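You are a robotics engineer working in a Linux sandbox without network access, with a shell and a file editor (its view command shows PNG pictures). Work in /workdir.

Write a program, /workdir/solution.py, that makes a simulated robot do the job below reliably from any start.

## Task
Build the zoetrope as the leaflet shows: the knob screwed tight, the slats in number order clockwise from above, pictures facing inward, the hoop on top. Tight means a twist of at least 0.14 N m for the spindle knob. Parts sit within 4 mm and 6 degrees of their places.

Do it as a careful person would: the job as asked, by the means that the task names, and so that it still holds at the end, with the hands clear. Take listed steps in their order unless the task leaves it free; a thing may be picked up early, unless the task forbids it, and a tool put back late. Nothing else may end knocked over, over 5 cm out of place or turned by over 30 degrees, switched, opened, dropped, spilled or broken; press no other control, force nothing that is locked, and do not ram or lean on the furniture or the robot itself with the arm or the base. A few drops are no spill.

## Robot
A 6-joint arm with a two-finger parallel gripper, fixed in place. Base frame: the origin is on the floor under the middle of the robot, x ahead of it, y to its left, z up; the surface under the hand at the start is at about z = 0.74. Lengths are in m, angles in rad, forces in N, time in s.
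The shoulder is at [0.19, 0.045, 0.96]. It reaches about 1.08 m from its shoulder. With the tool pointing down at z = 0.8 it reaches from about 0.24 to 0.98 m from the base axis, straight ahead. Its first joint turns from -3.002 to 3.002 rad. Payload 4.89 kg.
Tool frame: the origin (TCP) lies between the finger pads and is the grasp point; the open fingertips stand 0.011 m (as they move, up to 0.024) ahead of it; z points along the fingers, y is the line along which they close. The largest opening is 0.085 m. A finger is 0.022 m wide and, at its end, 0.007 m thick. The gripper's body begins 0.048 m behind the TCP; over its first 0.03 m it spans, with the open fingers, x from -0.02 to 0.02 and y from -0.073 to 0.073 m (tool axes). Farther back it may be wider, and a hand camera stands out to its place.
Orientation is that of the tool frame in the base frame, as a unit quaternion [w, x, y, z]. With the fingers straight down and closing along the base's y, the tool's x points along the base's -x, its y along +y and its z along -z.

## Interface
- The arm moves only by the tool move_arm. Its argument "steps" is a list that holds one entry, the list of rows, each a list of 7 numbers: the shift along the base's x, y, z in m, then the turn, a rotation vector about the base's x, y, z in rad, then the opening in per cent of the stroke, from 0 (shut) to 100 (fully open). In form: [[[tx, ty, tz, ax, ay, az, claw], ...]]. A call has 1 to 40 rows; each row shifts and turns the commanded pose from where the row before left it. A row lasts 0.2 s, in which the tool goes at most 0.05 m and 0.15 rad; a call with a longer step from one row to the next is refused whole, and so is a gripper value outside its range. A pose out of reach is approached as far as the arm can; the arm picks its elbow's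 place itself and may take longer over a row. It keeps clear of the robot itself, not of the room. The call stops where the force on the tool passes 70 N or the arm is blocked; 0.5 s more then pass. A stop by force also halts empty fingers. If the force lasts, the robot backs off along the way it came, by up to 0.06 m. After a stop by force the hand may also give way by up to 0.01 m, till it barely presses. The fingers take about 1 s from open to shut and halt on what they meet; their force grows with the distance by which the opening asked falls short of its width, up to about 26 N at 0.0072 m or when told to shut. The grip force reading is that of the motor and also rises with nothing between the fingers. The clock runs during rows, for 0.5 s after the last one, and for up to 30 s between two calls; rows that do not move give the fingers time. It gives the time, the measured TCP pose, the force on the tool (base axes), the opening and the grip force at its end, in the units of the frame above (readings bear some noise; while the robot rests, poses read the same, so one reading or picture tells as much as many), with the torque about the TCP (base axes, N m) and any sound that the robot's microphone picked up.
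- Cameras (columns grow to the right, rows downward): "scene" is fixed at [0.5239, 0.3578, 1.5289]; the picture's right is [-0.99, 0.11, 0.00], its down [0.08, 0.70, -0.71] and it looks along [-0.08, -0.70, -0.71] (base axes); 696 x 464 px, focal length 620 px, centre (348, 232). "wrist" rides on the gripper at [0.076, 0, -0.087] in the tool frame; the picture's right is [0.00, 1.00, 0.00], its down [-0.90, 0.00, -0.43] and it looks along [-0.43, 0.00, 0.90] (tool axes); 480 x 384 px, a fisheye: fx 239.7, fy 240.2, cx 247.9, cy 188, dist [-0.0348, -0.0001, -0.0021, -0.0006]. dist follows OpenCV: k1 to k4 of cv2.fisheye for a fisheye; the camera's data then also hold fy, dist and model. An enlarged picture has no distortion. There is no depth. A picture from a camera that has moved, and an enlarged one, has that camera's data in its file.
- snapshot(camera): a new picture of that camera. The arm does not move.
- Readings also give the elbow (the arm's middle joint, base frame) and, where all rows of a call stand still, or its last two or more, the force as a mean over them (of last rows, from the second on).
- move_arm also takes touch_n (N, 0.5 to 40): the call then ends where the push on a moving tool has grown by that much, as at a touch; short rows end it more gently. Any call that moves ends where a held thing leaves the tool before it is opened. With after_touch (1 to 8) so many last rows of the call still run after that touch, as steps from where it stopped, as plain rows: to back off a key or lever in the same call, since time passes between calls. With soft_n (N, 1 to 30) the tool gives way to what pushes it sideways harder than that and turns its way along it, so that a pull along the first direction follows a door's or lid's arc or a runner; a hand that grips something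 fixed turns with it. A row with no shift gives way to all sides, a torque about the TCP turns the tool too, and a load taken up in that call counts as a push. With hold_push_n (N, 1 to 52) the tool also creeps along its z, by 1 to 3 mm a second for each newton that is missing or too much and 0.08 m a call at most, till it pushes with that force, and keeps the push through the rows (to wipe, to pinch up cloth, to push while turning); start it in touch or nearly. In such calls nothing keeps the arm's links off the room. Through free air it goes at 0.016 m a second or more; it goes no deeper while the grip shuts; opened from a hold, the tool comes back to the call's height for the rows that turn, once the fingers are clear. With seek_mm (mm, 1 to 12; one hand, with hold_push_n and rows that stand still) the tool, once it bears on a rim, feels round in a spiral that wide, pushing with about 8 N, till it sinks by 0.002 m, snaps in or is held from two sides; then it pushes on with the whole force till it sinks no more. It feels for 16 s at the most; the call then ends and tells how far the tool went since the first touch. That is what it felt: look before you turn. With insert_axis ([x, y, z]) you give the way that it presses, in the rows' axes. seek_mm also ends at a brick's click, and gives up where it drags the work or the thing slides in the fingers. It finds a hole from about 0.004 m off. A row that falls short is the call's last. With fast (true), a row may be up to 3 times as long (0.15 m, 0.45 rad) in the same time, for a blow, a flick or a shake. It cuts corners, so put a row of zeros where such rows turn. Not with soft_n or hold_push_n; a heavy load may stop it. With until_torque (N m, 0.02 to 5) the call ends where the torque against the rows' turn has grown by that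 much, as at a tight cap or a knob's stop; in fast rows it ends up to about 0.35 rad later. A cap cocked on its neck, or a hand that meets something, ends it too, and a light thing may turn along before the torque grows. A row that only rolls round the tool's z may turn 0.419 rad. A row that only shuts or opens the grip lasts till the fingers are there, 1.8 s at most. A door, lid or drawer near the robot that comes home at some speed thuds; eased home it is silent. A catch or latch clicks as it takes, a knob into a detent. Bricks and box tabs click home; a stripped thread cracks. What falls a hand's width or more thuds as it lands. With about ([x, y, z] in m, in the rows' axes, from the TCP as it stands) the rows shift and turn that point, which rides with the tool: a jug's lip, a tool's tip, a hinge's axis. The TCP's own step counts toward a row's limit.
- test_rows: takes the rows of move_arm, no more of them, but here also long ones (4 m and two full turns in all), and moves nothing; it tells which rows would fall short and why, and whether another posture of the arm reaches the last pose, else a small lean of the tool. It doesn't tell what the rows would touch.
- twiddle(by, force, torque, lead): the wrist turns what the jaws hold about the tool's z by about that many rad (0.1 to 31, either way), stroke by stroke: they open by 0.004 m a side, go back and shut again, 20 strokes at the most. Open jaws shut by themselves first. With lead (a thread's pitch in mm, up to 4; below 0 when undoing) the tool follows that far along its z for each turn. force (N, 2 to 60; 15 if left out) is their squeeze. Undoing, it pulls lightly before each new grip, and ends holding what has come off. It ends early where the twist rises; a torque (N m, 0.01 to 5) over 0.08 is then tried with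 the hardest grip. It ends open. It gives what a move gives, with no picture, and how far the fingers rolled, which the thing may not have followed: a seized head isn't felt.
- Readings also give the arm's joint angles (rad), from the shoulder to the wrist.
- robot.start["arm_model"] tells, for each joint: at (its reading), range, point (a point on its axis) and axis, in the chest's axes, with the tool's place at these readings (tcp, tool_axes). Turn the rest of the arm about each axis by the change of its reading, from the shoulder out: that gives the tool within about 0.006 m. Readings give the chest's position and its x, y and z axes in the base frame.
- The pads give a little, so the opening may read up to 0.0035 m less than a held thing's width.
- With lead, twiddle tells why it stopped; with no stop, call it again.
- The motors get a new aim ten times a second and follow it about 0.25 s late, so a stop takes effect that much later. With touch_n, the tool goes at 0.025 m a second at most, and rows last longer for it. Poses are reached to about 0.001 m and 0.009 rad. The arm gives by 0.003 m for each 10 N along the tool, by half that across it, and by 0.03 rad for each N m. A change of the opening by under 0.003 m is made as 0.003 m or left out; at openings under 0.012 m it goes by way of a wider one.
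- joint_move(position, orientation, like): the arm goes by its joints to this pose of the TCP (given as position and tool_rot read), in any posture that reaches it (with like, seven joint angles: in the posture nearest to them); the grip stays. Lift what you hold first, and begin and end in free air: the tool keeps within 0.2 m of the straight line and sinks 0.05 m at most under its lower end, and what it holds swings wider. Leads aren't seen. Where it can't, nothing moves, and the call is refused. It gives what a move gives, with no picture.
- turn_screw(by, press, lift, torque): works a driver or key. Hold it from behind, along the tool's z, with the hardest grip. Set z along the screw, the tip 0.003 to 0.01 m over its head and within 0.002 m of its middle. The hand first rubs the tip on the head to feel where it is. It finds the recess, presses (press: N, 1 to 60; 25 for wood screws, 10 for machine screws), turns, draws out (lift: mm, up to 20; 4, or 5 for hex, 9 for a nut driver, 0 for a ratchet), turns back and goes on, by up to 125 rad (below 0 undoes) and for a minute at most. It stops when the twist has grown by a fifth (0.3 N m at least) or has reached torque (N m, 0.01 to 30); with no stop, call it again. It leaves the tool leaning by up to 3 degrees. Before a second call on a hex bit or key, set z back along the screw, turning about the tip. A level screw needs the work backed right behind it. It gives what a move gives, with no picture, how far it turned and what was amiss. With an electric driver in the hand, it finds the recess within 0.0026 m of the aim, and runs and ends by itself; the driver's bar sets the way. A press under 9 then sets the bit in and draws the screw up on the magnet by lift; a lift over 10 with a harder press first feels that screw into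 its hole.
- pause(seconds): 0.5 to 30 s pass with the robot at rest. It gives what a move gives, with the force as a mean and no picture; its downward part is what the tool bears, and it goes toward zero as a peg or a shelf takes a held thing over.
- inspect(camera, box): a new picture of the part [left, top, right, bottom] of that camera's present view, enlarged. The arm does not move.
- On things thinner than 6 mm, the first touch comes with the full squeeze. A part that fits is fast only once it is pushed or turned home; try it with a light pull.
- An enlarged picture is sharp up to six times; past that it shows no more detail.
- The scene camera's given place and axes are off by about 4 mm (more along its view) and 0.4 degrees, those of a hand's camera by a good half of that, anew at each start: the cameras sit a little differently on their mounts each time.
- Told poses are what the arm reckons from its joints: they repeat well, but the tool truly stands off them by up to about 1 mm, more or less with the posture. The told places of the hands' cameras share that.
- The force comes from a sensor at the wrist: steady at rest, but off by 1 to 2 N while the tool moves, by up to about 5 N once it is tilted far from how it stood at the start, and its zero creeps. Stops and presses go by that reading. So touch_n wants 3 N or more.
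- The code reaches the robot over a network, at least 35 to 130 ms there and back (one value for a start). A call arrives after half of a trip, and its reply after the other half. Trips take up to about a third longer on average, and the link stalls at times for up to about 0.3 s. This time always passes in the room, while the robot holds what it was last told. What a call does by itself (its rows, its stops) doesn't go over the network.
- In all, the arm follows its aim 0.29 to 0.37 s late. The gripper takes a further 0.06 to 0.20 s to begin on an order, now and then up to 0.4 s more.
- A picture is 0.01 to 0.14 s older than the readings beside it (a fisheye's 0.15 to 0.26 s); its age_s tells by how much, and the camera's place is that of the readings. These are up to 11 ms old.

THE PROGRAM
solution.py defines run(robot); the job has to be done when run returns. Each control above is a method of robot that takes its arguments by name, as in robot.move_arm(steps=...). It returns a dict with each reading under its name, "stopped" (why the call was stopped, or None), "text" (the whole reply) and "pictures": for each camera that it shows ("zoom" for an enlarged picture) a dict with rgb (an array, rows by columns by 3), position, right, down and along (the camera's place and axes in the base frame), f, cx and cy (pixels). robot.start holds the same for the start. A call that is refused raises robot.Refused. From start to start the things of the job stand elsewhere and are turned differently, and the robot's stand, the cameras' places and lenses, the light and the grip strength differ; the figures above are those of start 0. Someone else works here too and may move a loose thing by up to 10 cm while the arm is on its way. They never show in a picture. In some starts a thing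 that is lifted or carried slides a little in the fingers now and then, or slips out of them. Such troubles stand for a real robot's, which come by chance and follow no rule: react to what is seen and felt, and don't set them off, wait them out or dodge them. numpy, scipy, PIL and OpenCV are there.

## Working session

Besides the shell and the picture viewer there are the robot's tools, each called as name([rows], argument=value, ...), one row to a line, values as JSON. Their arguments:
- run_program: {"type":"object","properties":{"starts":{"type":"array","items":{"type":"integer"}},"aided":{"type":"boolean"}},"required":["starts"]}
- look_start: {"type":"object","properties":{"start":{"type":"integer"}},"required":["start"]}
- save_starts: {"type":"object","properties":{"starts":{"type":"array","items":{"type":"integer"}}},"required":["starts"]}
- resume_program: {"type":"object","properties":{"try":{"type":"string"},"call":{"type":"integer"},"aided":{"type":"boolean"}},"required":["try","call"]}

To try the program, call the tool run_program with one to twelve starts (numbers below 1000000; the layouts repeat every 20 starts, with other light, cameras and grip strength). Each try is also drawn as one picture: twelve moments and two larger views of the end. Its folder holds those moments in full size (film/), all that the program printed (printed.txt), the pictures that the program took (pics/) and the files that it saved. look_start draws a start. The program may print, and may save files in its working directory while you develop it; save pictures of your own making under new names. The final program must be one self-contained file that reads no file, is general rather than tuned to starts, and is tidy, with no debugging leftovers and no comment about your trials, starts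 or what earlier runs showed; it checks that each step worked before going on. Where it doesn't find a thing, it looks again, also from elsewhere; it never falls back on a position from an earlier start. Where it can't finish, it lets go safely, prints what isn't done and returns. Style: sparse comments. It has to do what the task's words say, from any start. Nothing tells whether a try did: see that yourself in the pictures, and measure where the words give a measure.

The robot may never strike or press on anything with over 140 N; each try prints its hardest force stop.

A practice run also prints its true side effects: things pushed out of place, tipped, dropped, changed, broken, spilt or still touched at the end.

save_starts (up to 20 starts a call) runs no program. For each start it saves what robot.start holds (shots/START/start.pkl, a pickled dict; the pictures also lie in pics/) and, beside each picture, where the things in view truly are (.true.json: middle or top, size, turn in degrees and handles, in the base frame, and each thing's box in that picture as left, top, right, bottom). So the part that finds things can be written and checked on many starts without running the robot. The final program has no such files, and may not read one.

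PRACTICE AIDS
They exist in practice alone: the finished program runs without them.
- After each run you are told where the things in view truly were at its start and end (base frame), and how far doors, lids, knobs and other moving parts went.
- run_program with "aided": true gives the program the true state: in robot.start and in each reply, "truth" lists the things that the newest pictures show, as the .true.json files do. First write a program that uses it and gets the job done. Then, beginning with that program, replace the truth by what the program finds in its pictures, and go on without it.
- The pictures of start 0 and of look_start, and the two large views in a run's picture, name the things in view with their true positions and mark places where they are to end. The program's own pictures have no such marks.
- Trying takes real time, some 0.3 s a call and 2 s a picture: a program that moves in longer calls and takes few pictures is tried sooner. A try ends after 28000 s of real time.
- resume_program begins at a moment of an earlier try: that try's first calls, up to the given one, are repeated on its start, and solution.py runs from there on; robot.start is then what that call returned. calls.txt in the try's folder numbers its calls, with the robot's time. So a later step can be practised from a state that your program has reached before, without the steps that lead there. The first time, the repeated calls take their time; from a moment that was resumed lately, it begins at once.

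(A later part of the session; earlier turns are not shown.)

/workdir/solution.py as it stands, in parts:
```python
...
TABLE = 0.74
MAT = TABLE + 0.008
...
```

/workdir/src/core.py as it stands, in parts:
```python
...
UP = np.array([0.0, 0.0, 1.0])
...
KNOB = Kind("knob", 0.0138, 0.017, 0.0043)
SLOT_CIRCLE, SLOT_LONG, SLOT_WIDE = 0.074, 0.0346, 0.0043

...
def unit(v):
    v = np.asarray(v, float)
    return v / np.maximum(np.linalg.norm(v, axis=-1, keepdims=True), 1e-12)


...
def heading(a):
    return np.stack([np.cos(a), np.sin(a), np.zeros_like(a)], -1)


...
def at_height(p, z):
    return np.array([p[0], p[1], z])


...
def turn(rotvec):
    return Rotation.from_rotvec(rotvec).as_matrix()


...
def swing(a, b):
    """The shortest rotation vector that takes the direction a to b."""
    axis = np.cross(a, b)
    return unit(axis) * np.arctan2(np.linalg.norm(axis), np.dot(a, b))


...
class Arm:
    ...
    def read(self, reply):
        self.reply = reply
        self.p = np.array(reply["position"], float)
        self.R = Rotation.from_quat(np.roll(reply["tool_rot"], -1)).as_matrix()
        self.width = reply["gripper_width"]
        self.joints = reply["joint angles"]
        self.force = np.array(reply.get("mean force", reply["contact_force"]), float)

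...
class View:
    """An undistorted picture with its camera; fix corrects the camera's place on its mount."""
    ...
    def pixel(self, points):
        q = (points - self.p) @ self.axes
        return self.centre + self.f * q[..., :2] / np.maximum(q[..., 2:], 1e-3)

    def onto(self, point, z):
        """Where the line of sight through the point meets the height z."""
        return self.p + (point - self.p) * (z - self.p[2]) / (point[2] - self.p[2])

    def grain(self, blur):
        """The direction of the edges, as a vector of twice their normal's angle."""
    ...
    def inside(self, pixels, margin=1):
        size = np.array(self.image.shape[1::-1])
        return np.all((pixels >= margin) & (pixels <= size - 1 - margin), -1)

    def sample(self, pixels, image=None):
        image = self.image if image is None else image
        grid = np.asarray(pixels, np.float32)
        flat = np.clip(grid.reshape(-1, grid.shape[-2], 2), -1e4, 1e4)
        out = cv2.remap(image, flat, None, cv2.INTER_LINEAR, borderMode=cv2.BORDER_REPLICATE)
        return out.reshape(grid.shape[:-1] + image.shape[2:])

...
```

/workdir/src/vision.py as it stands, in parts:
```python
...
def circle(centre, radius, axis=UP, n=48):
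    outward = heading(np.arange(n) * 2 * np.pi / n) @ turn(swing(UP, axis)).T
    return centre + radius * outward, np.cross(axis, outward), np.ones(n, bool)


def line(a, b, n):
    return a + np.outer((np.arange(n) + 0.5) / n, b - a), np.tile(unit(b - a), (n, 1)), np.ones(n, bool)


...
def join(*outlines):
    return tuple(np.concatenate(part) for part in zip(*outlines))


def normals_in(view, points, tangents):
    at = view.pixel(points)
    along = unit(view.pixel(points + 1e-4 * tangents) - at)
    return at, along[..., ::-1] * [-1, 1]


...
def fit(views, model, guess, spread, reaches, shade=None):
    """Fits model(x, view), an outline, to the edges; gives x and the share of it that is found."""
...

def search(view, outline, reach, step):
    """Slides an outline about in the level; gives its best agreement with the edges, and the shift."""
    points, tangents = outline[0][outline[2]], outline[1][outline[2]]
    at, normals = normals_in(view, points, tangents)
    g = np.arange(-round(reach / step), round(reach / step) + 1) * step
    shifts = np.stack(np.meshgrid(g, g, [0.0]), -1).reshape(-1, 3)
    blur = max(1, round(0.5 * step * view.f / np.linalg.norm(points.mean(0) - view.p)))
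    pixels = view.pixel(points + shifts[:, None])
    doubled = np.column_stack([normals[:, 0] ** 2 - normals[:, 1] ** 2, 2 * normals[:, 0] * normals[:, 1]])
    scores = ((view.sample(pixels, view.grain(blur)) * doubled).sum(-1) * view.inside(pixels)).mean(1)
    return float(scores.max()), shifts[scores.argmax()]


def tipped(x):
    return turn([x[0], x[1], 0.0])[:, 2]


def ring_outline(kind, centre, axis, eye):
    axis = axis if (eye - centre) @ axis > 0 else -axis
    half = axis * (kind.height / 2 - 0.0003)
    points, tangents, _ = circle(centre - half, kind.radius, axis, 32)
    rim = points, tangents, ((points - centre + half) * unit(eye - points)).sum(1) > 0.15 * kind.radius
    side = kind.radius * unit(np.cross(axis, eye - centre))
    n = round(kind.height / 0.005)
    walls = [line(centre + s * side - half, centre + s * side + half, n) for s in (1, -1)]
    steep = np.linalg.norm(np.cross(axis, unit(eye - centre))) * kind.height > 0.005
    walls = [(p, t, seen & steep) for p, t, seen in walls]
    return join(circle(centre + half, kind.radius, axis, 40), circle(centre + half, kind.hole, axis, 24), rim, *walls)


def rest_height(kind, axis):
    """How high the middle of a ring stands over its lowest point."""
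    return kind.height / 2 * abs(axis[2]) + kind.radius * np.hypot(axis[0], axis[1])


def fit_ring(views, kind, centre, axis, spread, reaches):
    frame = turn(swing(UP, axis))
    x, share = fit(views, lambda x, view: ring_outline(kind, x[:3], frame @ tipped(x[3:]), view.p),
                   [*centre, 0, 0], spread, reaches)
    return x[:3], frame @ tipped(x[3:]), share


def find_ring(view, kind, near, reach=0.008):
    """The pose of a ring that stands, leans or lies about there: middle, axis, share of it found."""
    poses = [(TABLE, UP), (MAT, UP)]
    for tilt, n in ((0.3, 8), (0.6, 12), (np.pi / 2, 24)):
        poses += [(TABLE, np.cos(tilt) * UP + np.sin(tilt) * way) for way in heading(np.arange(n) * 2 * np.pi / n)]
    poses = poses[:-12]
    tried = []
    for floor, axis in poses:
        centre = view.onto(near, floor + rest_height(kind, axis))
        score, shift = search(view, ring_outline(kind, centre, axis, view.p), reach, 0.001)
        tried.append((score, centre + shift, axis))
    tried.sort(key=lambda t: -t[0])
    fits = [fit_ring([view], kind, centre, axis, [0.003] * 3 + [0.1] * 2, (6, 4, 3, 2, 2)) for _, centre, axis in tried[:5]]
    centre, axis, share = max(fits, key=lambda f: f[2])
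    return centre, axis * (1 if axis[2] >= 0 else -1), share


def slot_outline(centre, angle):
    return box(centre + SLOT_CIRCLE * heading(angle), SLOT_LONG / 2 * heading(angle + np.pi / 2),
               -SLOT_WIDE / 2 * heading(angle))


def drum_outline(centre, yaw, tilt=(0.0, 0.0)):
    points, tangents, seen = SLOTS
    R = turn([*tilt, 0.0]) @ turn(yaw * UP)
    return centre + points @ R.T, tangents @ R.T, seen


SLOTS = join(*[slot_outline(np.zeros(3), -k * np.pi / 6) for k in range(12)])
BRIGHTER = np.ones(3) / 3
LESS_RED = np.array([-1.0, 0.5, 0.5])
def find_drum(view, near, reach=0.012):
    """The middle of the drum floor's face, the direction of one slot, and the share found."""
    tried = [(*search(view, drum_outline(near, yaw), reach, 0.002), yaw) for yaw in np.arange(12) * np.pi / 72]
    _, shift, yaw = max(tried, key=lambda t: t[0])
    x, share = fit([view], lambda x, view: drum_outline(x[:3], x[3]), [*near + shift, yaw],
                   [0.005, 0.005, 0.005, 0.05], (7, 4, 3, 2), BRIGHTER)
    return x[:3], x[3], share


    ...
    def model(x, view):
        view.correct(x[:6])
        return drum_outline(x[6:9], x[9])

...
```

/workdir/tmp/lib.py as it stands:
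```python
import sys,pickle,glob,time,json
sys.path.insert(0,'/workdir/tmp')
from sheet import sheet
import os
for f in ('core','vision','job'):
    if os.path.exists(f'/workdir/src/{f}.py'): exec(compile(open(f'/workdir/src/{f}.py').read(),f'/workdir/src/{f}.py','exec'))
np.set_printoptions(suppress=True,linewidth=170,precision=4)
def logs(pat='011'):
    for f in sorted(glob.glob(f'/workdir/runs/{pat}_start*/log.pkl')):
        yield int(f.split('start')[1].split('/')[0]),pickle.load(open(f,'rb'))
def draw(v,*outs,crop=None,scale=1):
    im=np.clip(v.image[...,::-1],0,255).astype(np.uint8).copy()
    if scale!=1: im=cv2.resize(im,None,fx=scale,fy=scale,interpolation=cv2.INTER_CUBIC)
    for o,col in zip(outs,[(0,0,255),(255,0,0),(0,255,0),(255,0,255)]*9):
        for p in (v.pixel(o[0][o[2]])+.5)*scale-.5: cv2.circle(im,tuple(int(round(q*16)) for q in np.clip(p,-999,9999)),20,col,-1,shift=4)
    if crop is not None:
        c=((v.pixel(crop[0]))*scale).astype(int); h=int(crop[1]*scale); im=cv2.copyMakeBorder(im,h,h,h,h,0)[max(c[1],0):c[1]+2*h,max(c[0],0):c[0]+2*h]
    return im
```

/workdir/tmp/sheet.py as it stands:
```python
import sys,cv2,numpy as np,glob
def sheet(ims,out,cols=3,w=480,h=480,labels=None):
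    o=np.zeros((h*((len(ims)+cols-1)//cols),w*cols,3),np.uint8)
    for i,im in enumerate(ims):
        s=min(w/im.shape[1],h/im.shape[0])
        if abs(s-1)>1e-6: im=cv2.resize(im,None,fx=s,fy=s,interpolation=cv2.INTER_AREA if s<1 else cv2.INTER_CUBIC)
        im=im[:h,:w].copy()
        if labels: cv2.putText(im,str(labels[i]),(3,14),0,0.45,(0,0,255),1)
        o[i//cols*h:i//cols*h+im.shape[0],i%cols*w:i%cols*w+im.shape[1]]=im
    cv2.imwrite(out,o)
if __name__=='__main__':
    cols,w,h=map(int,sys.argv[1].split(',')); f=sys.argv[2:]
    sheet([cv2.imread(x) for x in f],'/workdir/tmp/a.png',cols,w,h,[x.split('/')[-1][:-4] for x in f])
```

View /workdir/tmp/a.png

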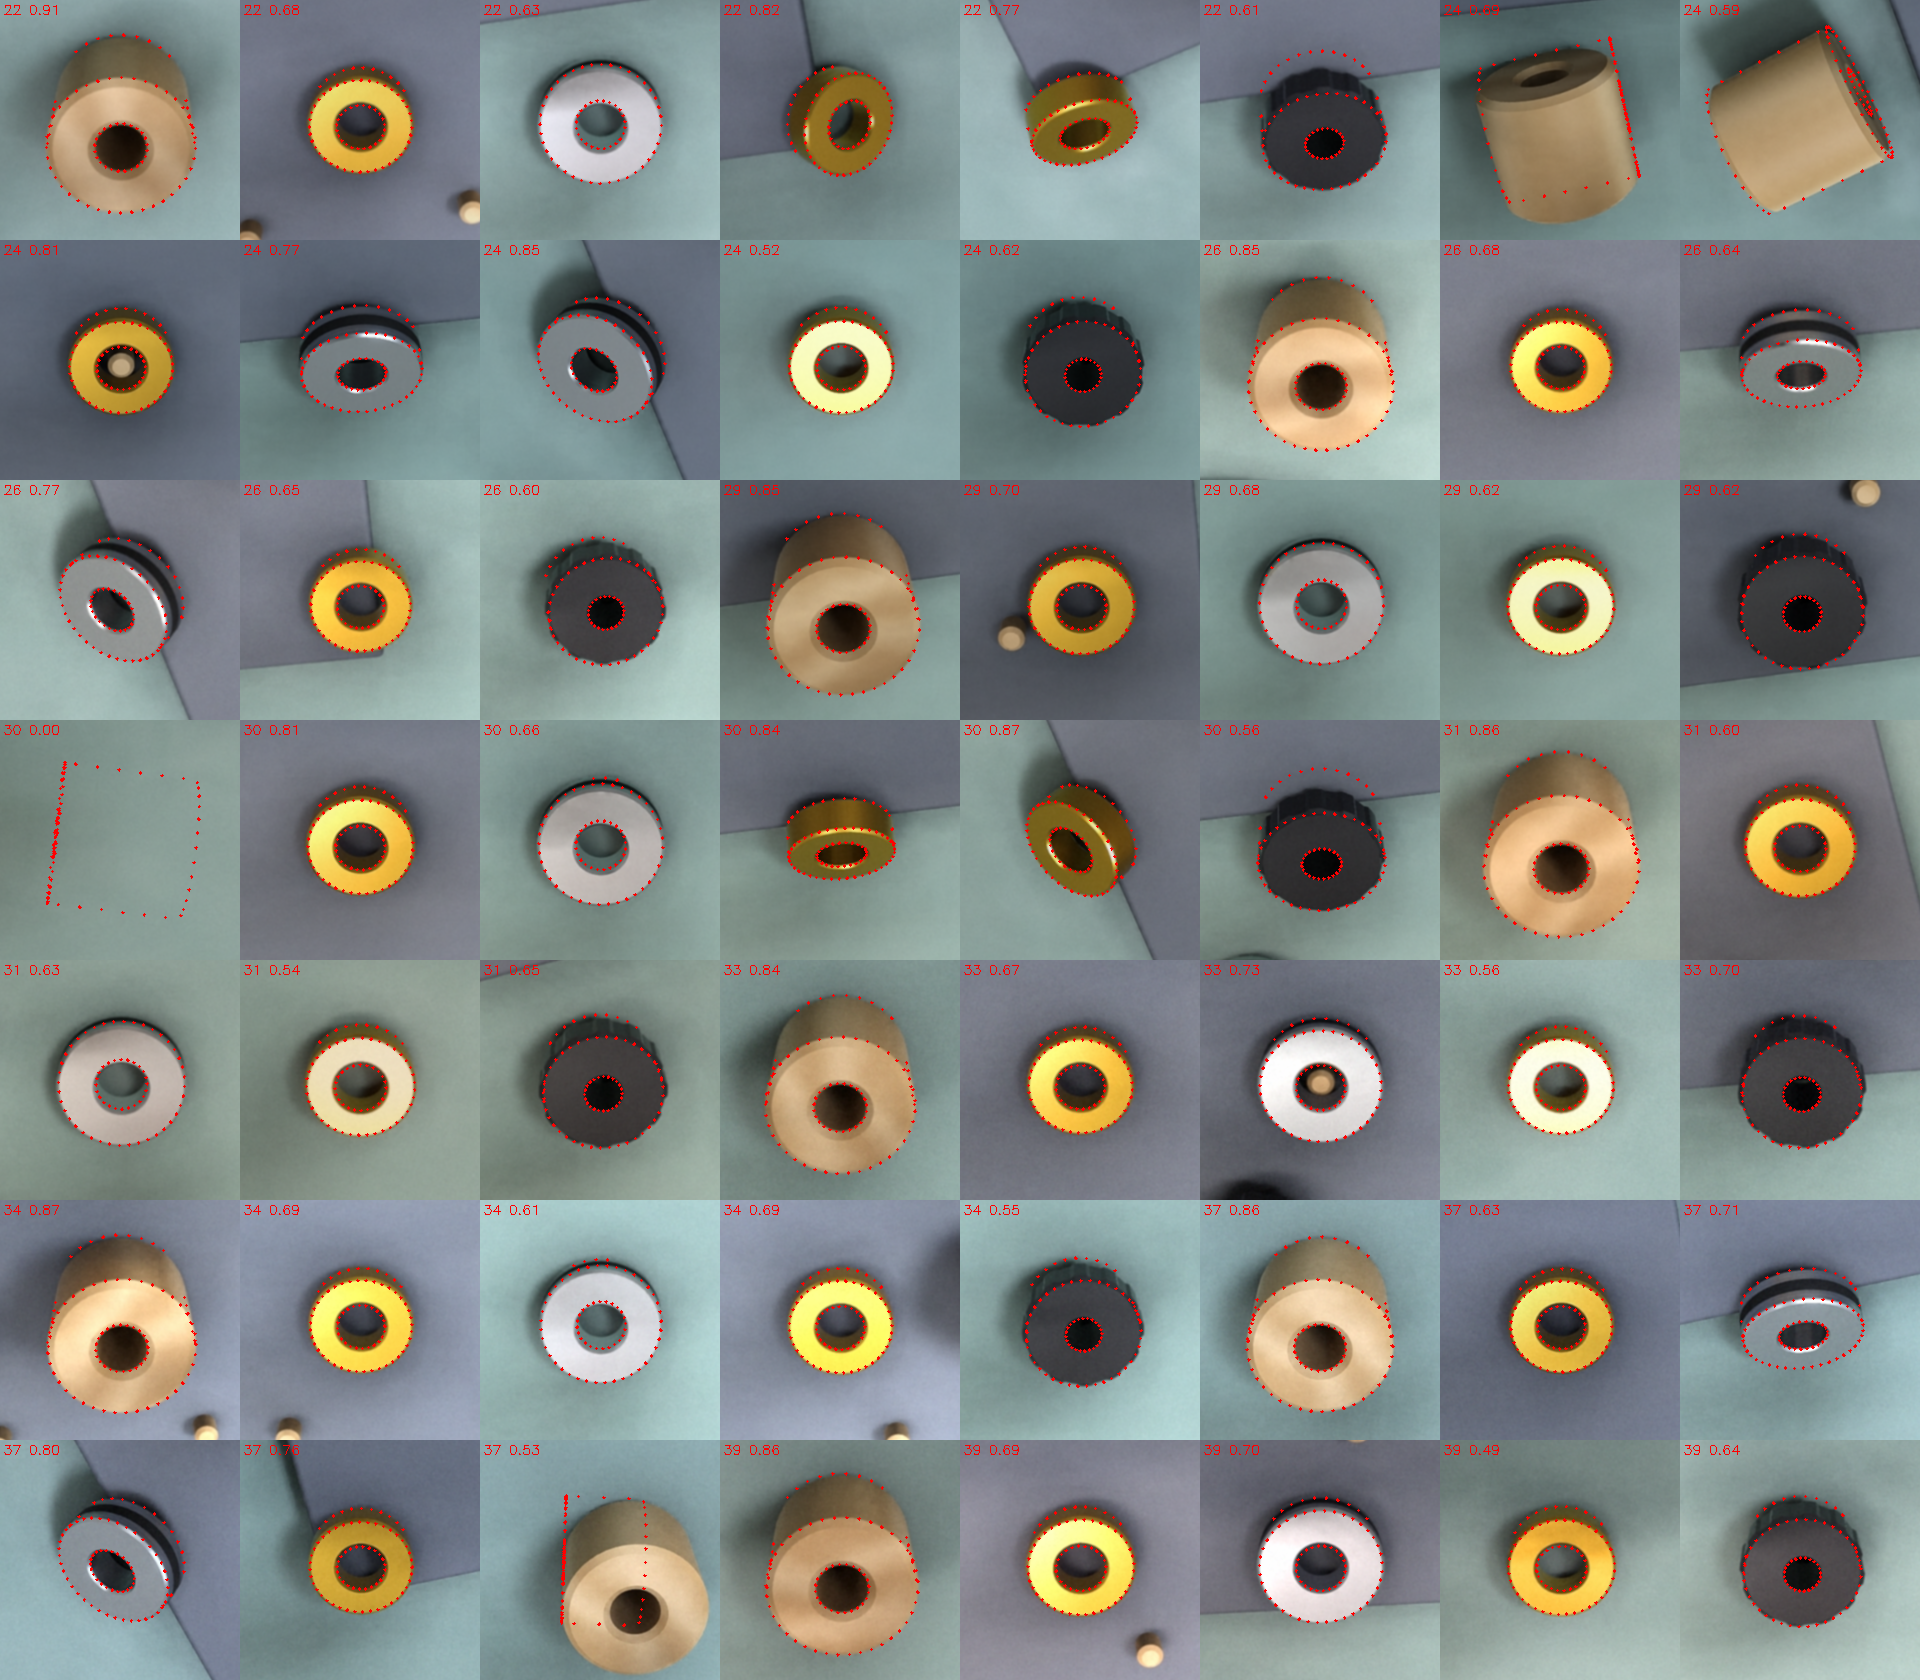

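```bash
cd /workdir && cat > tmp/t3.py <<'E'
from lib import *
FIX=pickle.load(open('/workdir/tmp/fix.pkl','rb')); KINDS={k.name:k for k in (COLUMN,COLLAR,BEARING,KNOB)}
ims=[];lab=[]; out={}
for s,L in logs():
    if s not in FIX: continue
    for c in L['pics']:
        if c['tag']!='part' or c['part']['tilt']>0: continue
        v=View(c,FIX[s]); k=KINDS[c['part']['name']]; C=np.array(c['part']['centre'])
        p,a,sh=find_ring(v,k,C)
        if sh<.45 or (k is KNOB and s in(22,30,37)): continue
        fl=c['part']['foot_top_z'][0] if k is not KNOB else (MAT if s in(29,33) else TABLE)
        top=v.onto(p+a*k.height/2,fl+k.height)
        x,s1=fit([v],lambda x,v:circle(at_height(x,top[2]),x[2]),[*top[:2],k.radius-.0003],[.002,.002,.001],(4,3,2,2))
        h,s2=fit([v],lambda x,v:circle(at_height(x,top[2]),x[2]),[*x[:2],0.0062 if k in(COLLAR,BEARING) else k.hole],[.002,.002,.001],(4,3,2,2))
        def rim(y,v):
            P,T,_=circle(at_height(x,y[0]),k.radius,n=64); return P,T,((P-at_height(x,y[0]))*unit(v.p-P)).sum(1)>.25*k.radius
        b,s3=fit([v],rim,[fl+.001],[.005],(5,3,2))
        d=unit((v.p-top)*[1,1,0])[:2]
        out.setdefault(k.name,[]).append([x[2]*1e3,s1,h[2]*1e3,s2,(h-x)[:2]@d*1e3,(b[0]-fl)*1e3,s3,(x[:2]-C[:2])@d*1e3])
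for k,o in out.items(): print(k,len(o),'face,share,hole,share,hole off,rim z,share,err'); print(np.median(o,0),np.std(o,0))
ims=[]
for s,L in logs():
    for c in L['pics']:
        if c['tag']=='part' and c['part']['name']=='knob' and s in(22,30,24,33,29,39):
            v=View(c,FIX[s]); v.image=255*(v.image/255)**.55*1.2; ims.append(draw(v,crop=(np.array(c['part']['centre']),100),scale=2))
sheet(ims,'/workdir/tmp/a.png',3,400,400)
E
python3 tmp/t3.py
```

```text
wooden column 8 face,share,hole,share,hole off,rim z,share,err
[16.0761  1.      5.5299  1.     -0.0306  1.1073  0.4167 -0.6491] [0.0235 0.0069 0.022  0.     0.012  0.3256 0.0689 0.8854]
brass collar 18 face,share,hole,share,hole off,rim z,share,err
[11.5455  1.      6.1971  1.     -0.0222 -0.4811  0.5208 -1.0936] [0.0259 0.0048 0.0196 0.     0.0172 0.291  0.1112 0.6923]
ball bearing 7 face,share,hole,share,hole off,rim z,share,err
[13.5769  0.9792  6.2116  1.     -0.0612  4.636   0.625  -0.7429] [0.3504 0.1802 0.0245 0.     0.4661 1.4313 0.0333 0.8425]
knob 7 face,share,hole,share,hole off,rim z,share,err
[13.3671  0.6667  4.3061  1.      0.2248  5.0156  0.1562 -3.4235] [0.0379 0.0469 0.0177 0.     0.0423 0.6369 0.0665 1.2463]
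```

View /workdir/tmp/a.png

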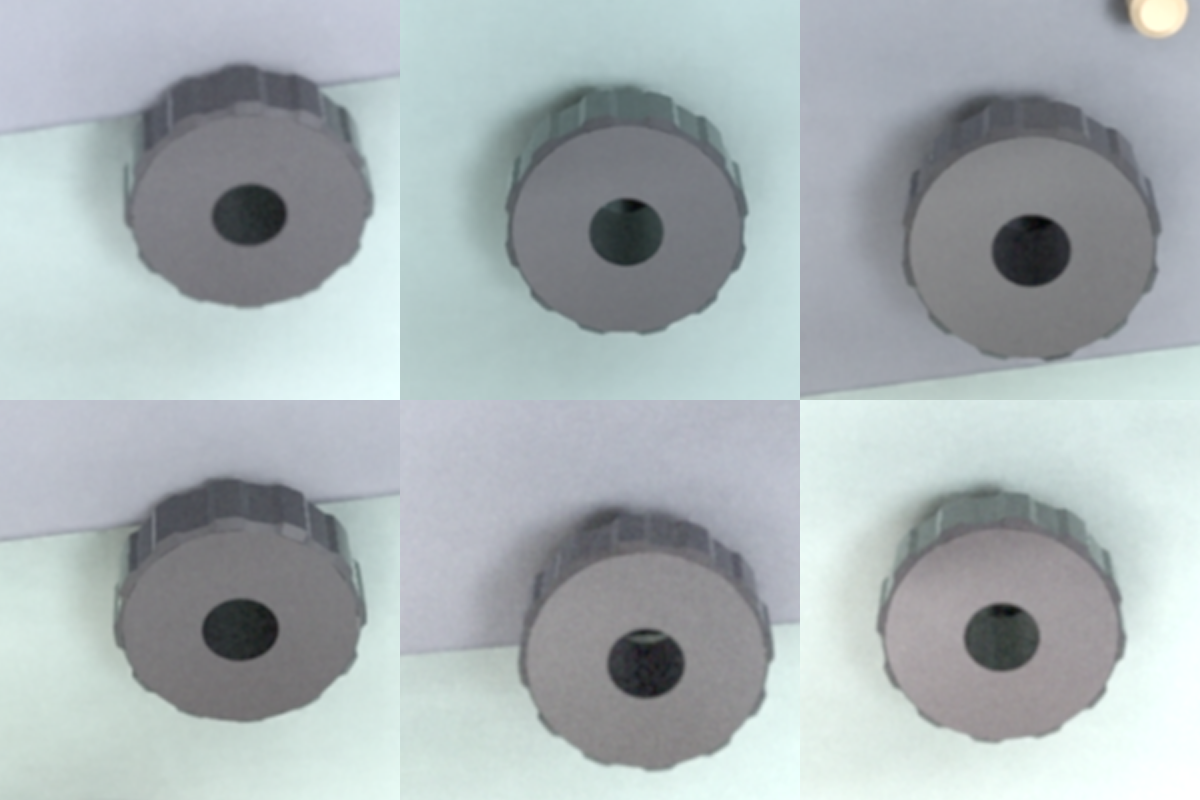

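```bash
cd /workdir && cat > tmp/t4.py <<'E'
from lib import *
L=pickle.load(open('runs/009_start8/log.pkl','rb'))
ims=[c['rgb'][...,::-1] for c in L if c['tag']=='side']
L=pickle.load(open('runs/007_start8/log.pkl','rb')); print([c['tag'] for c in L])
ims+=[c['rgb'][...,::-1] for c in L[:8]]
ims=[np.clip(255*(i/255.)**.7,0,255).astype(np.uint8) for i in ims]
sheet(ims,'/workdir/tmp/a.png',3,480,480)
E
python3 tmp/t4.py
```

```text
['col', 'collar', 'bearing', 'drum', 'collar', 'stack', 'knob', 'knob', 'knob', 'knob', 'knob']
```

View /workdir/tmp/a.png

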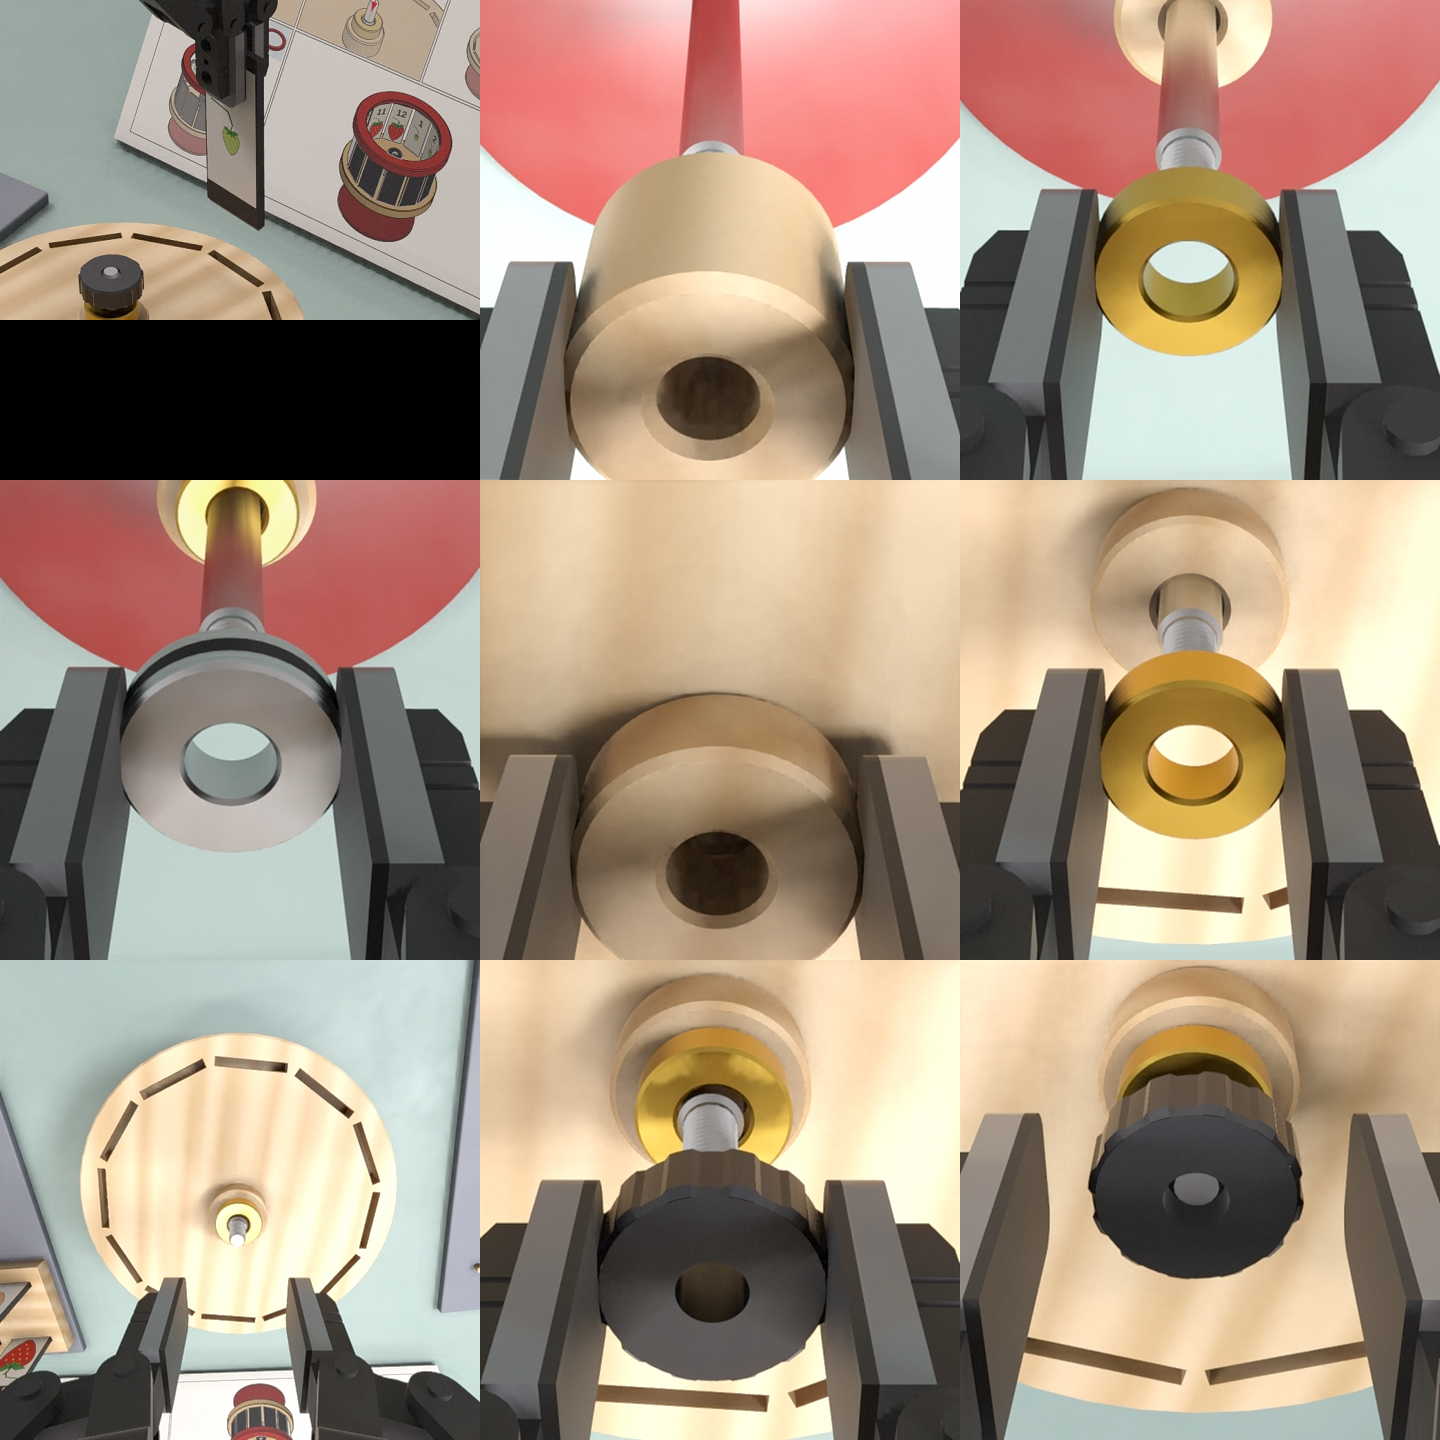

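```bash
cd /workdir && python3 - <<'E'
s=open('/workdir/src/core.py').read()
a=s.index('Kind = '); b=s.index('SLOT_CIRCLE')
s=s[:a]+'''# face and hole are the radii of a ring's upper edges; upper and lower, its edges' heights from its middle.
Kind = namedtuple("Kind", "name radius height face hole upper lower")
COLUMN = Kind("wooden column", 0.016, 0.030, 0.0161, 0.0055, 0.0140, -0.014)
COLLAR = Kind("brass collar", 0.012, 0.008, 0.01155, 0.0062, 0.0040, -0.004)
BEARING = Kind("ball bearing", 0.014, 0.009, 0.0136, 0.0062, 0.0045, -0.004)
KNOB = Kind("knob", 0.014, 0.017, 0.0134, 0.0043, 0.0085, -0.0035)
'''+s[b:]
open('/workdir/src/core.py','w').write(s)
s=open('/workdir/src/vision.py').read()
a=s.index('def ring_outline'); b=s.index('def slot_outline')
s=s[:a]+'''def ring_outline(kind, centre, axis, eye):
    sight = unit(eye - centre)
    axis = axis if sight @ axis > 0 else -axis
    top, foot = centre + kind.upper * axis, centre + kind.lower * axis
    open_face = sight @ axis > 0.2
    face, hole, rim = circle(top, kind.face, axis, 40), circle(top, kind.hole, axis, 24), circle(foot, kind.radius, axis, 32)
    side = kind.radius * unit(np.cross(axis, sight))
    n = round(kind.height / 0.003)
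    steep = np.linalg.norm(np.cross(axis, sight)) * kind.height > 0.005
    return join(where(face, open_face | ((face[0] - top) @ sight > 0)), where(hole, open_face),
                where(rim, (rim[0] - foot) @ sight > 0.15 * kind.radius),
                *[where(line(foot + s * side, top + s * side, n), steep) for s in (1, -1)])


def rest_height(kind, axis):
    """How high the middle of a ring stands over its lowest point."""
    return kind.height / 2 * abs(axis[2]) + kind.radius * np.hypot(axis[0], axis[1])


def fit_ring(views, kind, centre, axis, spread, reaches=(6, 4, 3, 2, 2)):
    frame = turn(swing(UP, axis))
    x, share = fit(views, lambda x, view: ring_outline(kind, x[:3], frame @ tipped(x[3:]), view.p),
                   [*centre, 0, 0], spread, reaches)
    return x[:3], frame @ tipped(x[3:]), share


def find_ring(views, kind, near, reach=0.008):
    """The pose of a ring that stands, leans or lies about there: middle, axis, share of it found."""
    poses = [(TABLE, UP), (MAT, UP)]
    for tilt, n in ((0.3, 8), (0.6, 12)):
        poses += [(TABLE, np.cos(tilt) * UP + np.sin(tilt) * way) for way in heading(np.arange(n) * 2 * np.pi / n)]
    poses += [(floor, way) for floor in (TABLE, MAT) for way in heading(np.arange(16) * np.pi / 16)]
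    tried = []
    for floor, axis in poses:
        centre = views[0].onto(near, floor + rest_height(kind, axis))
        score, shift = search(views, lambda view: ring_outline(kind, centre, axis, view.p), reach, 0.001)
        tried.append((score, centre + shift, axis))
    tried.sort(key=lambda t: -t[0])
    fits = [fit_ring(views, kind, centre, axis, [0.003] * 3 + [0.1] * 2) for _, centre, axis in tried[:5]]
    centre, axis, share = max(fits, key=lambda f: f[2])
    if abs(axis[2]) > np.cos(0.1):
        floor = TABLE if centre[2] - kind.height / 2 < (TABLE + MAT) / 2 else MAT
        return fit_ring(views, kind, views[0].onto(centre, floor + kind.height / 2), UP, [0.002] * 2 + [FIXED] * 3)
    return centre, axis * np.sign(axis[2] + 1e-9), share


'''+s[b:]
s=s.replace('''def normals_in(''','''def where(outline, seen):
    return outline[0], outline[1], outline[2] & seen


def normals_in(''')
a=s.index('def search'); b=s.index('def tipped')
s=s[:a]+'''def search(views, model, reach, step):
    """Slides model(view), an outline, about in the level; gives its best agreement with the edges, and the shift."""
    g = np.arange(-round(reach / step), round(reach / step) + 1) * step
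    shifts = np.stack(np.meshgrid(g, g, [0.0]), -1).reshape(-1, 3)
    scores = 0
    for view in views:
        points, tangents, seen = model(view)
        x, y = normals_in(view, points[seen], tangents[seen])[1].T
        blur = max(1, round(0.5 * step * view.f / np.linalg.norm(points.mean(0) - view.p)))
        pixels = view.pixel(points[seen] + shifts[:, None])
        agreement = (view.sample(pixels, view.grain(blur)) * np.column_stack([x * x - y * y, 2 * x * y])).sum(-1)
        scores = scores + (agreement * view.inside(pixels)).mean(1) / len(views)
    return float(scores.max()), shifts[scores.argmax()]


'''+s[b:]
s=s.replace("search(view, drum_outline(near, yaw), reach, 0.002)","search([view], lambda _: drum_outline(near, yaw), reach, 0.002)")
s=s.replace("BRIGHTER = np","FIXED = 1e-7\nBRIGHTER = np")
open('/workdir/src/vision.py','w').write(s)
E
cat > tmp/t2.py <<'E'
from lib import *
FIX=pickle.load(open('/workdir/tmp/fix.pkl','rb')); KINDS={k.name:k for k in (COLUMN,COLLAR,BEARING,KNOB)}
ims=[];lab=[]
for s,L in logs():
    if s not in FIX: continue
    last=None
    for c in L['pics']:
        if c['tag']!='part': continue
        v=View(c,FIX[s]); k=KINDS[c['part']['name']]; C=np.array(c['part']['centre'])
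        V=[v]+([last[1]] if last and last[0] is c['part'] else []); last=(c['part'],v)
        p,a,sh=find_ring(V,k,C+[.002,-.003,0])
        f=fit_ring(V,k,p,a,[.01]*3+[.1]*2)
        others=[round(find_ring(V,o,C)[2],2) for o in KINDS.values() if o is not k]
        print(s,k.name[:9].ljust(9),len(V),c['part']['tilt'],round(np.degrees(np.arccos(a[2]))),((p-C)*1e3).round(1),'fl',round(p[2]-rest_height(k,a),4),round(sh,2),'free',round((f[0]-p)[2]*1e3,1),round(np.degrees(np.linalg.norm(swing(a,f[1]))),1),others)
E
python3 tmp/t2.py
```

```text
22 wooden co 1 0 0 [-0.5 -1.7  0. ] fl 0.74 0.75 free 0.9 0.7 [0.25, 0.38, 0.45]
22 brass col 1 0 0 [ 0.6 -1.9  0. ] fl 0.748 0.95 free 0.5 0.4 [0.25, 0.33, 0.55]
22 ball bear 1 0 0 [-0.1 -2.3  0.5] fl 0.74 0.86 free -1.0 1.2 [0.31, 0.51, 0.53]
22 brass col 1 35 35 [-1.3 -2.7  0.4] fl 0.7403 0.74 free 1.4 3.2 [0.24, 0.69, 0.34]
22 brass col 2 35 33 [-2.2 -1.8  3.5] fl 0.7436 0.48 free -0.1 0.1 [0.17, 0.28, 0.26]
22 knob      1 -1 12 [ 3.1  4.1 -4.8] fl 0.7389 0.6 free -1.2 0.8 [0.25, 0.25, 0.39]
24 wooden co 1 90 88 [-0.2 -0.5  3.3] fl 0.7419 0.71 free 0.0 0.0 [0.55, 0.62, 0.43]
24 wooden co 2 90 89 [-0.  -0.7  2.8] fl 0.7415 0.68 free -0.0 0.1 [0.37, 0.4, 0.46]
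24 brass col 1 0 0 [ 0.5 -1.  -0. ] fl 0.748 0.96 free 0.4 0.8 [0.25, 0.2, 0.56]
24 ball bear 1 26 20 [0.1 0.4 1. ] fl 0.742 0.49 free -1.1 0.7 [0.3, 0.36, 0.33]
24 ball bear 2 26 20 [0.3 0.  0.3] fl 0.7413 0.43 free 0.5 6.6 [0.21, 0.3, 0.35]
24 brass col 1 0 0 [ 0.6 -1.5 -0. ] fl 0.74 0.96 free 0.0 0.4 [0.23, 0.38, 0.57]
24 knob      1 -1 0 [ 4.3 -0.6 -6.5] fl 0.74 0.68 free 2.6 3.5 [0.31, 0.27, 0.32]
26 wooden co 1 0 0 [ 0.6 -1.8  0. ] fl 0.74 0.79 free 0.6 0.2 [0.25, 0.5, 0.48]
26 brass col 1 0 0 [ 1.6 -1.6  0. ] fl 0.748 0.95 free 0.3 0.3 [0.16, 0.24, 0.56]
26 ball bear 1 33 31 [ 1.2 -0.7  1.2] fl 0.7412 0.51 free 0.1 0.0 [0.3, 0.34, 0.33]
26 ball bear 2 33 33 [ 1.2 -0.5  0.5] fl 0.7401 0.55 free -0.1 0.2 [0.22, 0.29, 0.32]
26 brass col 1 0 0 [ 0.9 -2.1  0. ] fl 0.748 0.96 free 0.3 0.4 [0.28, 0.32, 0.57]
26 knob      1 -1 0 [ 7.1  4.  -6.5] fl 0.74 0.6 free 0.7 3.9 [0.25, 0.26, 0.3]
29 wooden co 1 0 0 [ 1.  -0.7  0. ] fl 0.748 0.78 free 1.3 0.9 [0.25, 0.36, 0.41]
29 brass col 1 0 0 [ 0.3 -0.9  0. ] fl 0.748 0.97 free 0.3 0.5 [0.25, 0.26, 0.47]
29 ball bear 1 0 0 [ 0.9 -1.5  0.5] fl 0.74 0.83 free -1.6 1.3 [0.32, 0.24, 0.59]
29 brass col 1 0 0 [-0.4 -0.9 -0. ] fl 0.74 0.95 free 0.0 0.6 [0.25, 0.43, 0.46]
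29 knob      1 -1 44 [ 7.9 -4.1  2.4] fl 0.7415 0.68 free 0.1 0.1 [0.28, 0.28, 0.41]
30 wooden co 1 0 90 [ 2.7 -2.6  1. ] fl 0.74 0.0 free 0.0 0.0 [0.0, 0.0, 0.0]
30 brass col 1 0 0 [ 1.1 -0.6  0. ] fl 0.748 0.96 free 0.5 0.8 [0.25, 0.3, 0.58]
30 ball bear 1 0 0 [0.4 0.3 0.5] fl 0.74 0.88 free -1.3 1.4 [0.35, 0.25, 0.6]
30 brass col 1 39 39 [ 0.7 -1.1 -1.9] fl 0.7375 0.82 free -0.3 2.2 [0.23, 0.73, 0.3]
30 brass col 2 39 36 [-0.3  0.3  1.3] fl 0.7409 0.46 free 0.0 0.1 [0.17, 0.3, 0.22]
30 knob      1 -1 14 [ 2.5  3.5 -1.9] fl 0.7415 0.69 free 0.7 4.1 [0.32, 0.28, 0.46]
31 wooden co 1 0 0 [ 1.6 -1.   0. ] fl 0.74 0.78 free 1.2 0.5 [0.24, 0.36, 0.58]
31 brass col 1 0 0 [ 1.3 -0.9  0. ] fl 0.748 0.95 free 0.2 0.3 [0.45, 0.38, 0.62]
31 ball bear 1 0 0 [ 1.1 -1.4  0.5] fl 0.74 0.89 free -1.4 0.8 [0.33, 0.17, 0.58]
31 brass col 1 0 0 [ 1.3 -1.2  0. ] fl 0.74 0.96 free 0.2 0.3 [0.28, 0.47, 0.51]
31 knob      1 -1 0 [ 7.3  6.  -6.5] fl 0.74 0.62 free 0.5 4.0 [0.18, 0.29, 0.32]
33 wooden co 1 0 0 [0.8 2.  0. ] fl 0.74 0.77 free 1.1 0.3 [0.24, 0.42, 0.44]
33 brass col 1 0 0 [0.9 1.1 0. ] fl 0.748 0.95 free 0.3 0.5 [0.31, 0.33, 0.6]
33 ball bear 1 0 0 [0.7 1.  0.5] fl 0.748 0.88 free -0.8 0.6 [0.4, 0.43, 0.44]
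33 brass col 1 0 0 [ 0.9  0.8 -0. ] fl 0.74 0.93 free 0.0 0.4 [0.28, 0.51, 0.57]
33 knob      1 -1 0 [6.  0.6 1.5] fl 0.748 0.65 free 1.9 3.2 [0.23, 0.34, 0.41]
34 wooden co 1 0 0 [ 1.  -0.3  0. ] fl 0.748 0.76 free 0.9 0.6 [0.39, 0.33, 0.48]
34 brass col 1 0 0 [ 1.1 -1.2  0. ] fl 0.748 0.97 free 0.8 0.5 [0.24, 0.18, 0.67]
34 ball bear 1 0 0 [ 1.1 -0.8  0.5] fl 0.74 0.88 free -1.0 1.1 [0.44, 0.26, 0.58]
34 brass col 1 0 0 [ 1.4 -0.3  0. ] fl 0.748 0.91 free 0.2 0.3 [0.25, 0.33, 0.55]
34 knob      1 -1 0 [ 6.5  0.6 -6.5] fl 0.74 0.63 free 2.8 4.4 [0.3, 0.3, 0.44]
37 wooden co 1 0 0 [-0.3 -2.3  0. ] fl 0.74 0.78 free 1.1 0.3 [0.4, 0.4, 0.51]
37 brass col 1 0 0 [ 0.1 -1.  -0. ] fl 0.748 0.92 free -0.3 0.6 [0.28, 0.26, 0.54]
37 ball bear 1 32 31 [-0.4 -0.1  2.1] fl 0.742 0.45 free 0.0 0.0 [0.27, 0.31, 0.4]
37 ball bear 2 32 25 [-0.7  0.1  1.1] fl 0.7421 0.45 free 0.2 6.2 [0.24, 0.32, 0.41]
37 brass col 1 0 0 [-0.  -1.3 -0. ] fl 0.748 0.96 free -0.0 0.5 [0.29, 0.23, 0.43]
37 knob      1 -1 77 [6.8 1.6 0. ] fl 0.7395 0.37 free -10.4 10.7 [0.35, 0.66, 0.41]
39 wooden co 1 0 0 [-0.4 -1.4  0. ] fl 0.74 0.78 free 1.0 0.2 [0.36, 0.26, 0.46]
39 brass col 1 0 0 [-0.1 -0.6  0. ] fl 0.748 0.97 free 0.2 0.4 [0.33, 0.2, 0.58]
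39 ball bear 1 0 0 [ 0.2 -0.9  0.5] fl 0.748 0.91 free -0.4 0.2 [0.34, 0.45, 0.55]
39 brass col 1 0 0 [-0.1 -1.4 -0. ] fl 0.74 0.96 free -0.3 0.3 [0.27, 0.39, 0.42]
39 knob      1 -1 0 [ 2.4 -2.9 -6.5] fl 0.74 0.66 free 0.3 2.0 [0.22, 0.31, 0.46]
```

```bash
cd /workdir && python3 - <<'E'
s=open('/workdir/src/vision.py').read()
a=s.index('def fit_ring'); b=s.index('def slot_outline')
s=s[:a]+'''def fit_ring(views, kind, centre, axis, spread, reaches=(6, 4, 3, 2, 2)):
    """Middle, axis and share found; the radii may give a little, as the bevels shine or not."""
    frame = turn(swing(UP, axis))

    def model(x, view):
        return ring_outline(kind._replace(face=x[5], hole=x[6]), x[:3], frame @ tipped(x[3:]), view.p)

    x, share = fit(views, model, [*centre, 0, 0, kind.face, kind.hole], [*spread, 5e-5, 5e-5], reaches)
    alike = abs(x[5] - kind.face) < 0.0007 and abs(x[6] - kind.hole) < 0.0009
    return x[:3], frame @ tipped(x[3:]), share * alike


def find_ring(views, kind, near, reach=0.008):
    """The pose of a ring that stands, leans or lies about there: middle, axis, share of it found."""
    poses = [(TABLE, UP), (MAT, UP)]
    for tilt, n in ((0.3, 8), (0.6, 12)):
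        poses += [(TABLE, np.cos(tilt) * UP + np.sin(tilt) * way) for way in heading(np.arange(n) * 2 * np.pi / n)]
    poses += [(floor, way) for floor in (TABLE, MAT) for way in heading(np.arange(16) * np.pi / 16)]
    tried = []
    for floor, axis in poses:
        centre = at_height(near, floor + rest_height(kind, axis))
        score, shift = search(views, lambda view: ring_outline(kind, centre, axis, view.p), reach, 0.001)
        tried.append((score, centre + shift, axis))
    tried.sort(key=lambda t: -t[0])
    fits = [fit_ring(views, kind, centre, axis, [0.003] * 3 + [0.1] * 2) for _, centre, axis in tried[:6]]
    centre, axis, share = max(fits, key=lambda f: f[2])
    return centre, axis * np.sign(axis[2] + 1e-9), share


'''+s[b:]
open('/workdir/src/vision.py','w').write(s)
E
cat > tmp/t2.py <<'E'
from lib import *
FIX=pickle.load(open('/workdir/tmp/fix.pkl','rb')); KINDS={k.name:k for k in (COLUMN,COLLAR,BEARING,KNOB)}
for s,L in logs():
    if s not in FIX: continue
    last=None
    for c in L['pics']:
        if c['tag']!='part': continue
        v=View(c,FIX[s]); k=KINDS[c['part']['name']]; C=np.array(c['part']['centre'])
        V=[v]+([last[1]] if last and last[0] is c['part'] else []); last=(c['part'],v)
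        if c['part']['tilt']<=0 and k is not KNOB and s>24: continue
        if c['part']['tilt']>0 and len(V)==1: continue
        if len(V)==1: V+=[w for w in [View(c,FIX[s]) for c in L['pics'] if c['tag']=='survey'] if w.inside(w.pixel(C),20)][:1]
        p,a,sh=find_ring(V,k,C+[.002,-.003,0])
        others=[round(find_ring(V,o,C)[2],2) for o in KINDS.values() if o is not k]
        print(s,k.name[:9].ljust(9),len(V),c['part']['tilt'],round(np.degrees(np.arccos(a[2]))),((p-C)*1e3).round(1),'fl',round(p[2]-rest_height(k,a),4),round(sh,2),others)
E
python3 tmp/t2.py
```

```text
22 wooden co 2 0 1 [-1.  -1.3  1.1] fl 0.7408 0.62 [np.float64(0.35), np.float64(0.29), np.float64(0.37)]
22 brass col 2 0 0 [ 0.3 -1.5  1.2] fl 0.7491 0.91 [np.float64(0.32), np.float64(0.38), np.float64(0.45)]
22 ball bear 2 0 1 [-0.6 -1.6  2.4] fl 0.7418 0.83 [np.float64(0.37), np.float64(0.49), np.float64(0.66)]
22 brass col 2 35 34 [-2.2 -1.8  3.6] fl 0.7435 0.5 [np.float64(0.17), np.float64(0.3), np.float64(0.27)]
22 knob      2 -1 13 [ 2.8  4.5 -3.7] fl 0.7399 0.7 [np.float64(0.31), np.float64(0.33), np.float64(0.5)]
24 wooden co 2 90 89 [-0.  -0.7  2.8] fl 0.7414 0.67 [np.float64(0.34), np.float64(0.42), np.float64(0.37)]
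24 brass col 2 0 1 [-0.4 -0.   2.9] fl 0.7507 0.92 [np.float64(0.29), np.float64(0.38), np.float64(0.49)]
24 ball bear 2 26 25 [ 0.6 -0.1  0.7] fl 0.7407 0.61 [np.float64(0.24), np.float64(0.31), np.float64(0.35)]
24 brass col 2 0 1 [ 0.  -1.   1.6] fl 0.7413 0.82 [np.float64(0.22), np.float64(0.47), np.float64(0.39)]
24 knob      2 -1 2 [ 3.8 -0.4 -5.9] fl 0.7402 0.76 [np.float64(0.36), np.float64(0.34), np.float64(0.48)]
26 ball bear 2 33 33 [ 0.9 -0.4  0.8] fl 0.7404 0.49 [np.float64(0.24), np.float64(0.27), np.float64(0.3)]
26 knob      2 -1 5 [ 7.   3.  -7.9] fl 0.7375 0.62 [np.float64(0.42), np.float64(0.34), np.float64(0.43)]
29 knob      2 -1 4 [2.  2.3 5.3] fl 0.7508 0.68 [np.float64(0.35), np.float64(0.27), np.float64(0.4)]
30 brass col 2 39 38 [-0.4  0.5  1.3] fl 0.7408 0.65 [np.float64(0.18), np.float64(0.38), np.float64(0.24)]
30 knob      2 -1 13 [ 3.1  2.6 -4. ] fl 0.7396 0.7 [np.float64(0.31), np.float64(0.36), np.float64(0.52)]
31 knob      2 -1 4 [ 6.7  5.5 -5.3] fl 0.7402 0.73 [np.float64(0.35), np.float64(0.34), np.float64(0.48)]
33 knob      2 -1 3 [ 7.8 -0.9 -2.4] fl 0.7433 0.77 [np.float64(0.4), np.float64(0.37), np.float64(0.47)]
34 knob      2 -1 5 [ 4.7  1.7 -3.1] fl 0.7423 0.76 [np.float64(0.39), np.float64(0.36), np.float64(0.53)]
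37 ball bear 2 32 32 [-0.3 -0.3  1.1] fl 0.7409 0.6 [np.float64(0.25), np.float64(0.34), np.float64(0.35)]
37 knob      2 -1 89 [ 7.2 -4.4 -6.6] fl 0.7343 0.39 [np.float64(0.48), np.float64(0.37), np.float64(0.45)]
39 knob      2 -1 2 [ 1.9 -2.2 -5.1] fl 0.7409 0.72 [np.float64(0.36), np.float64(0.35), np.float64(0.48)]
```

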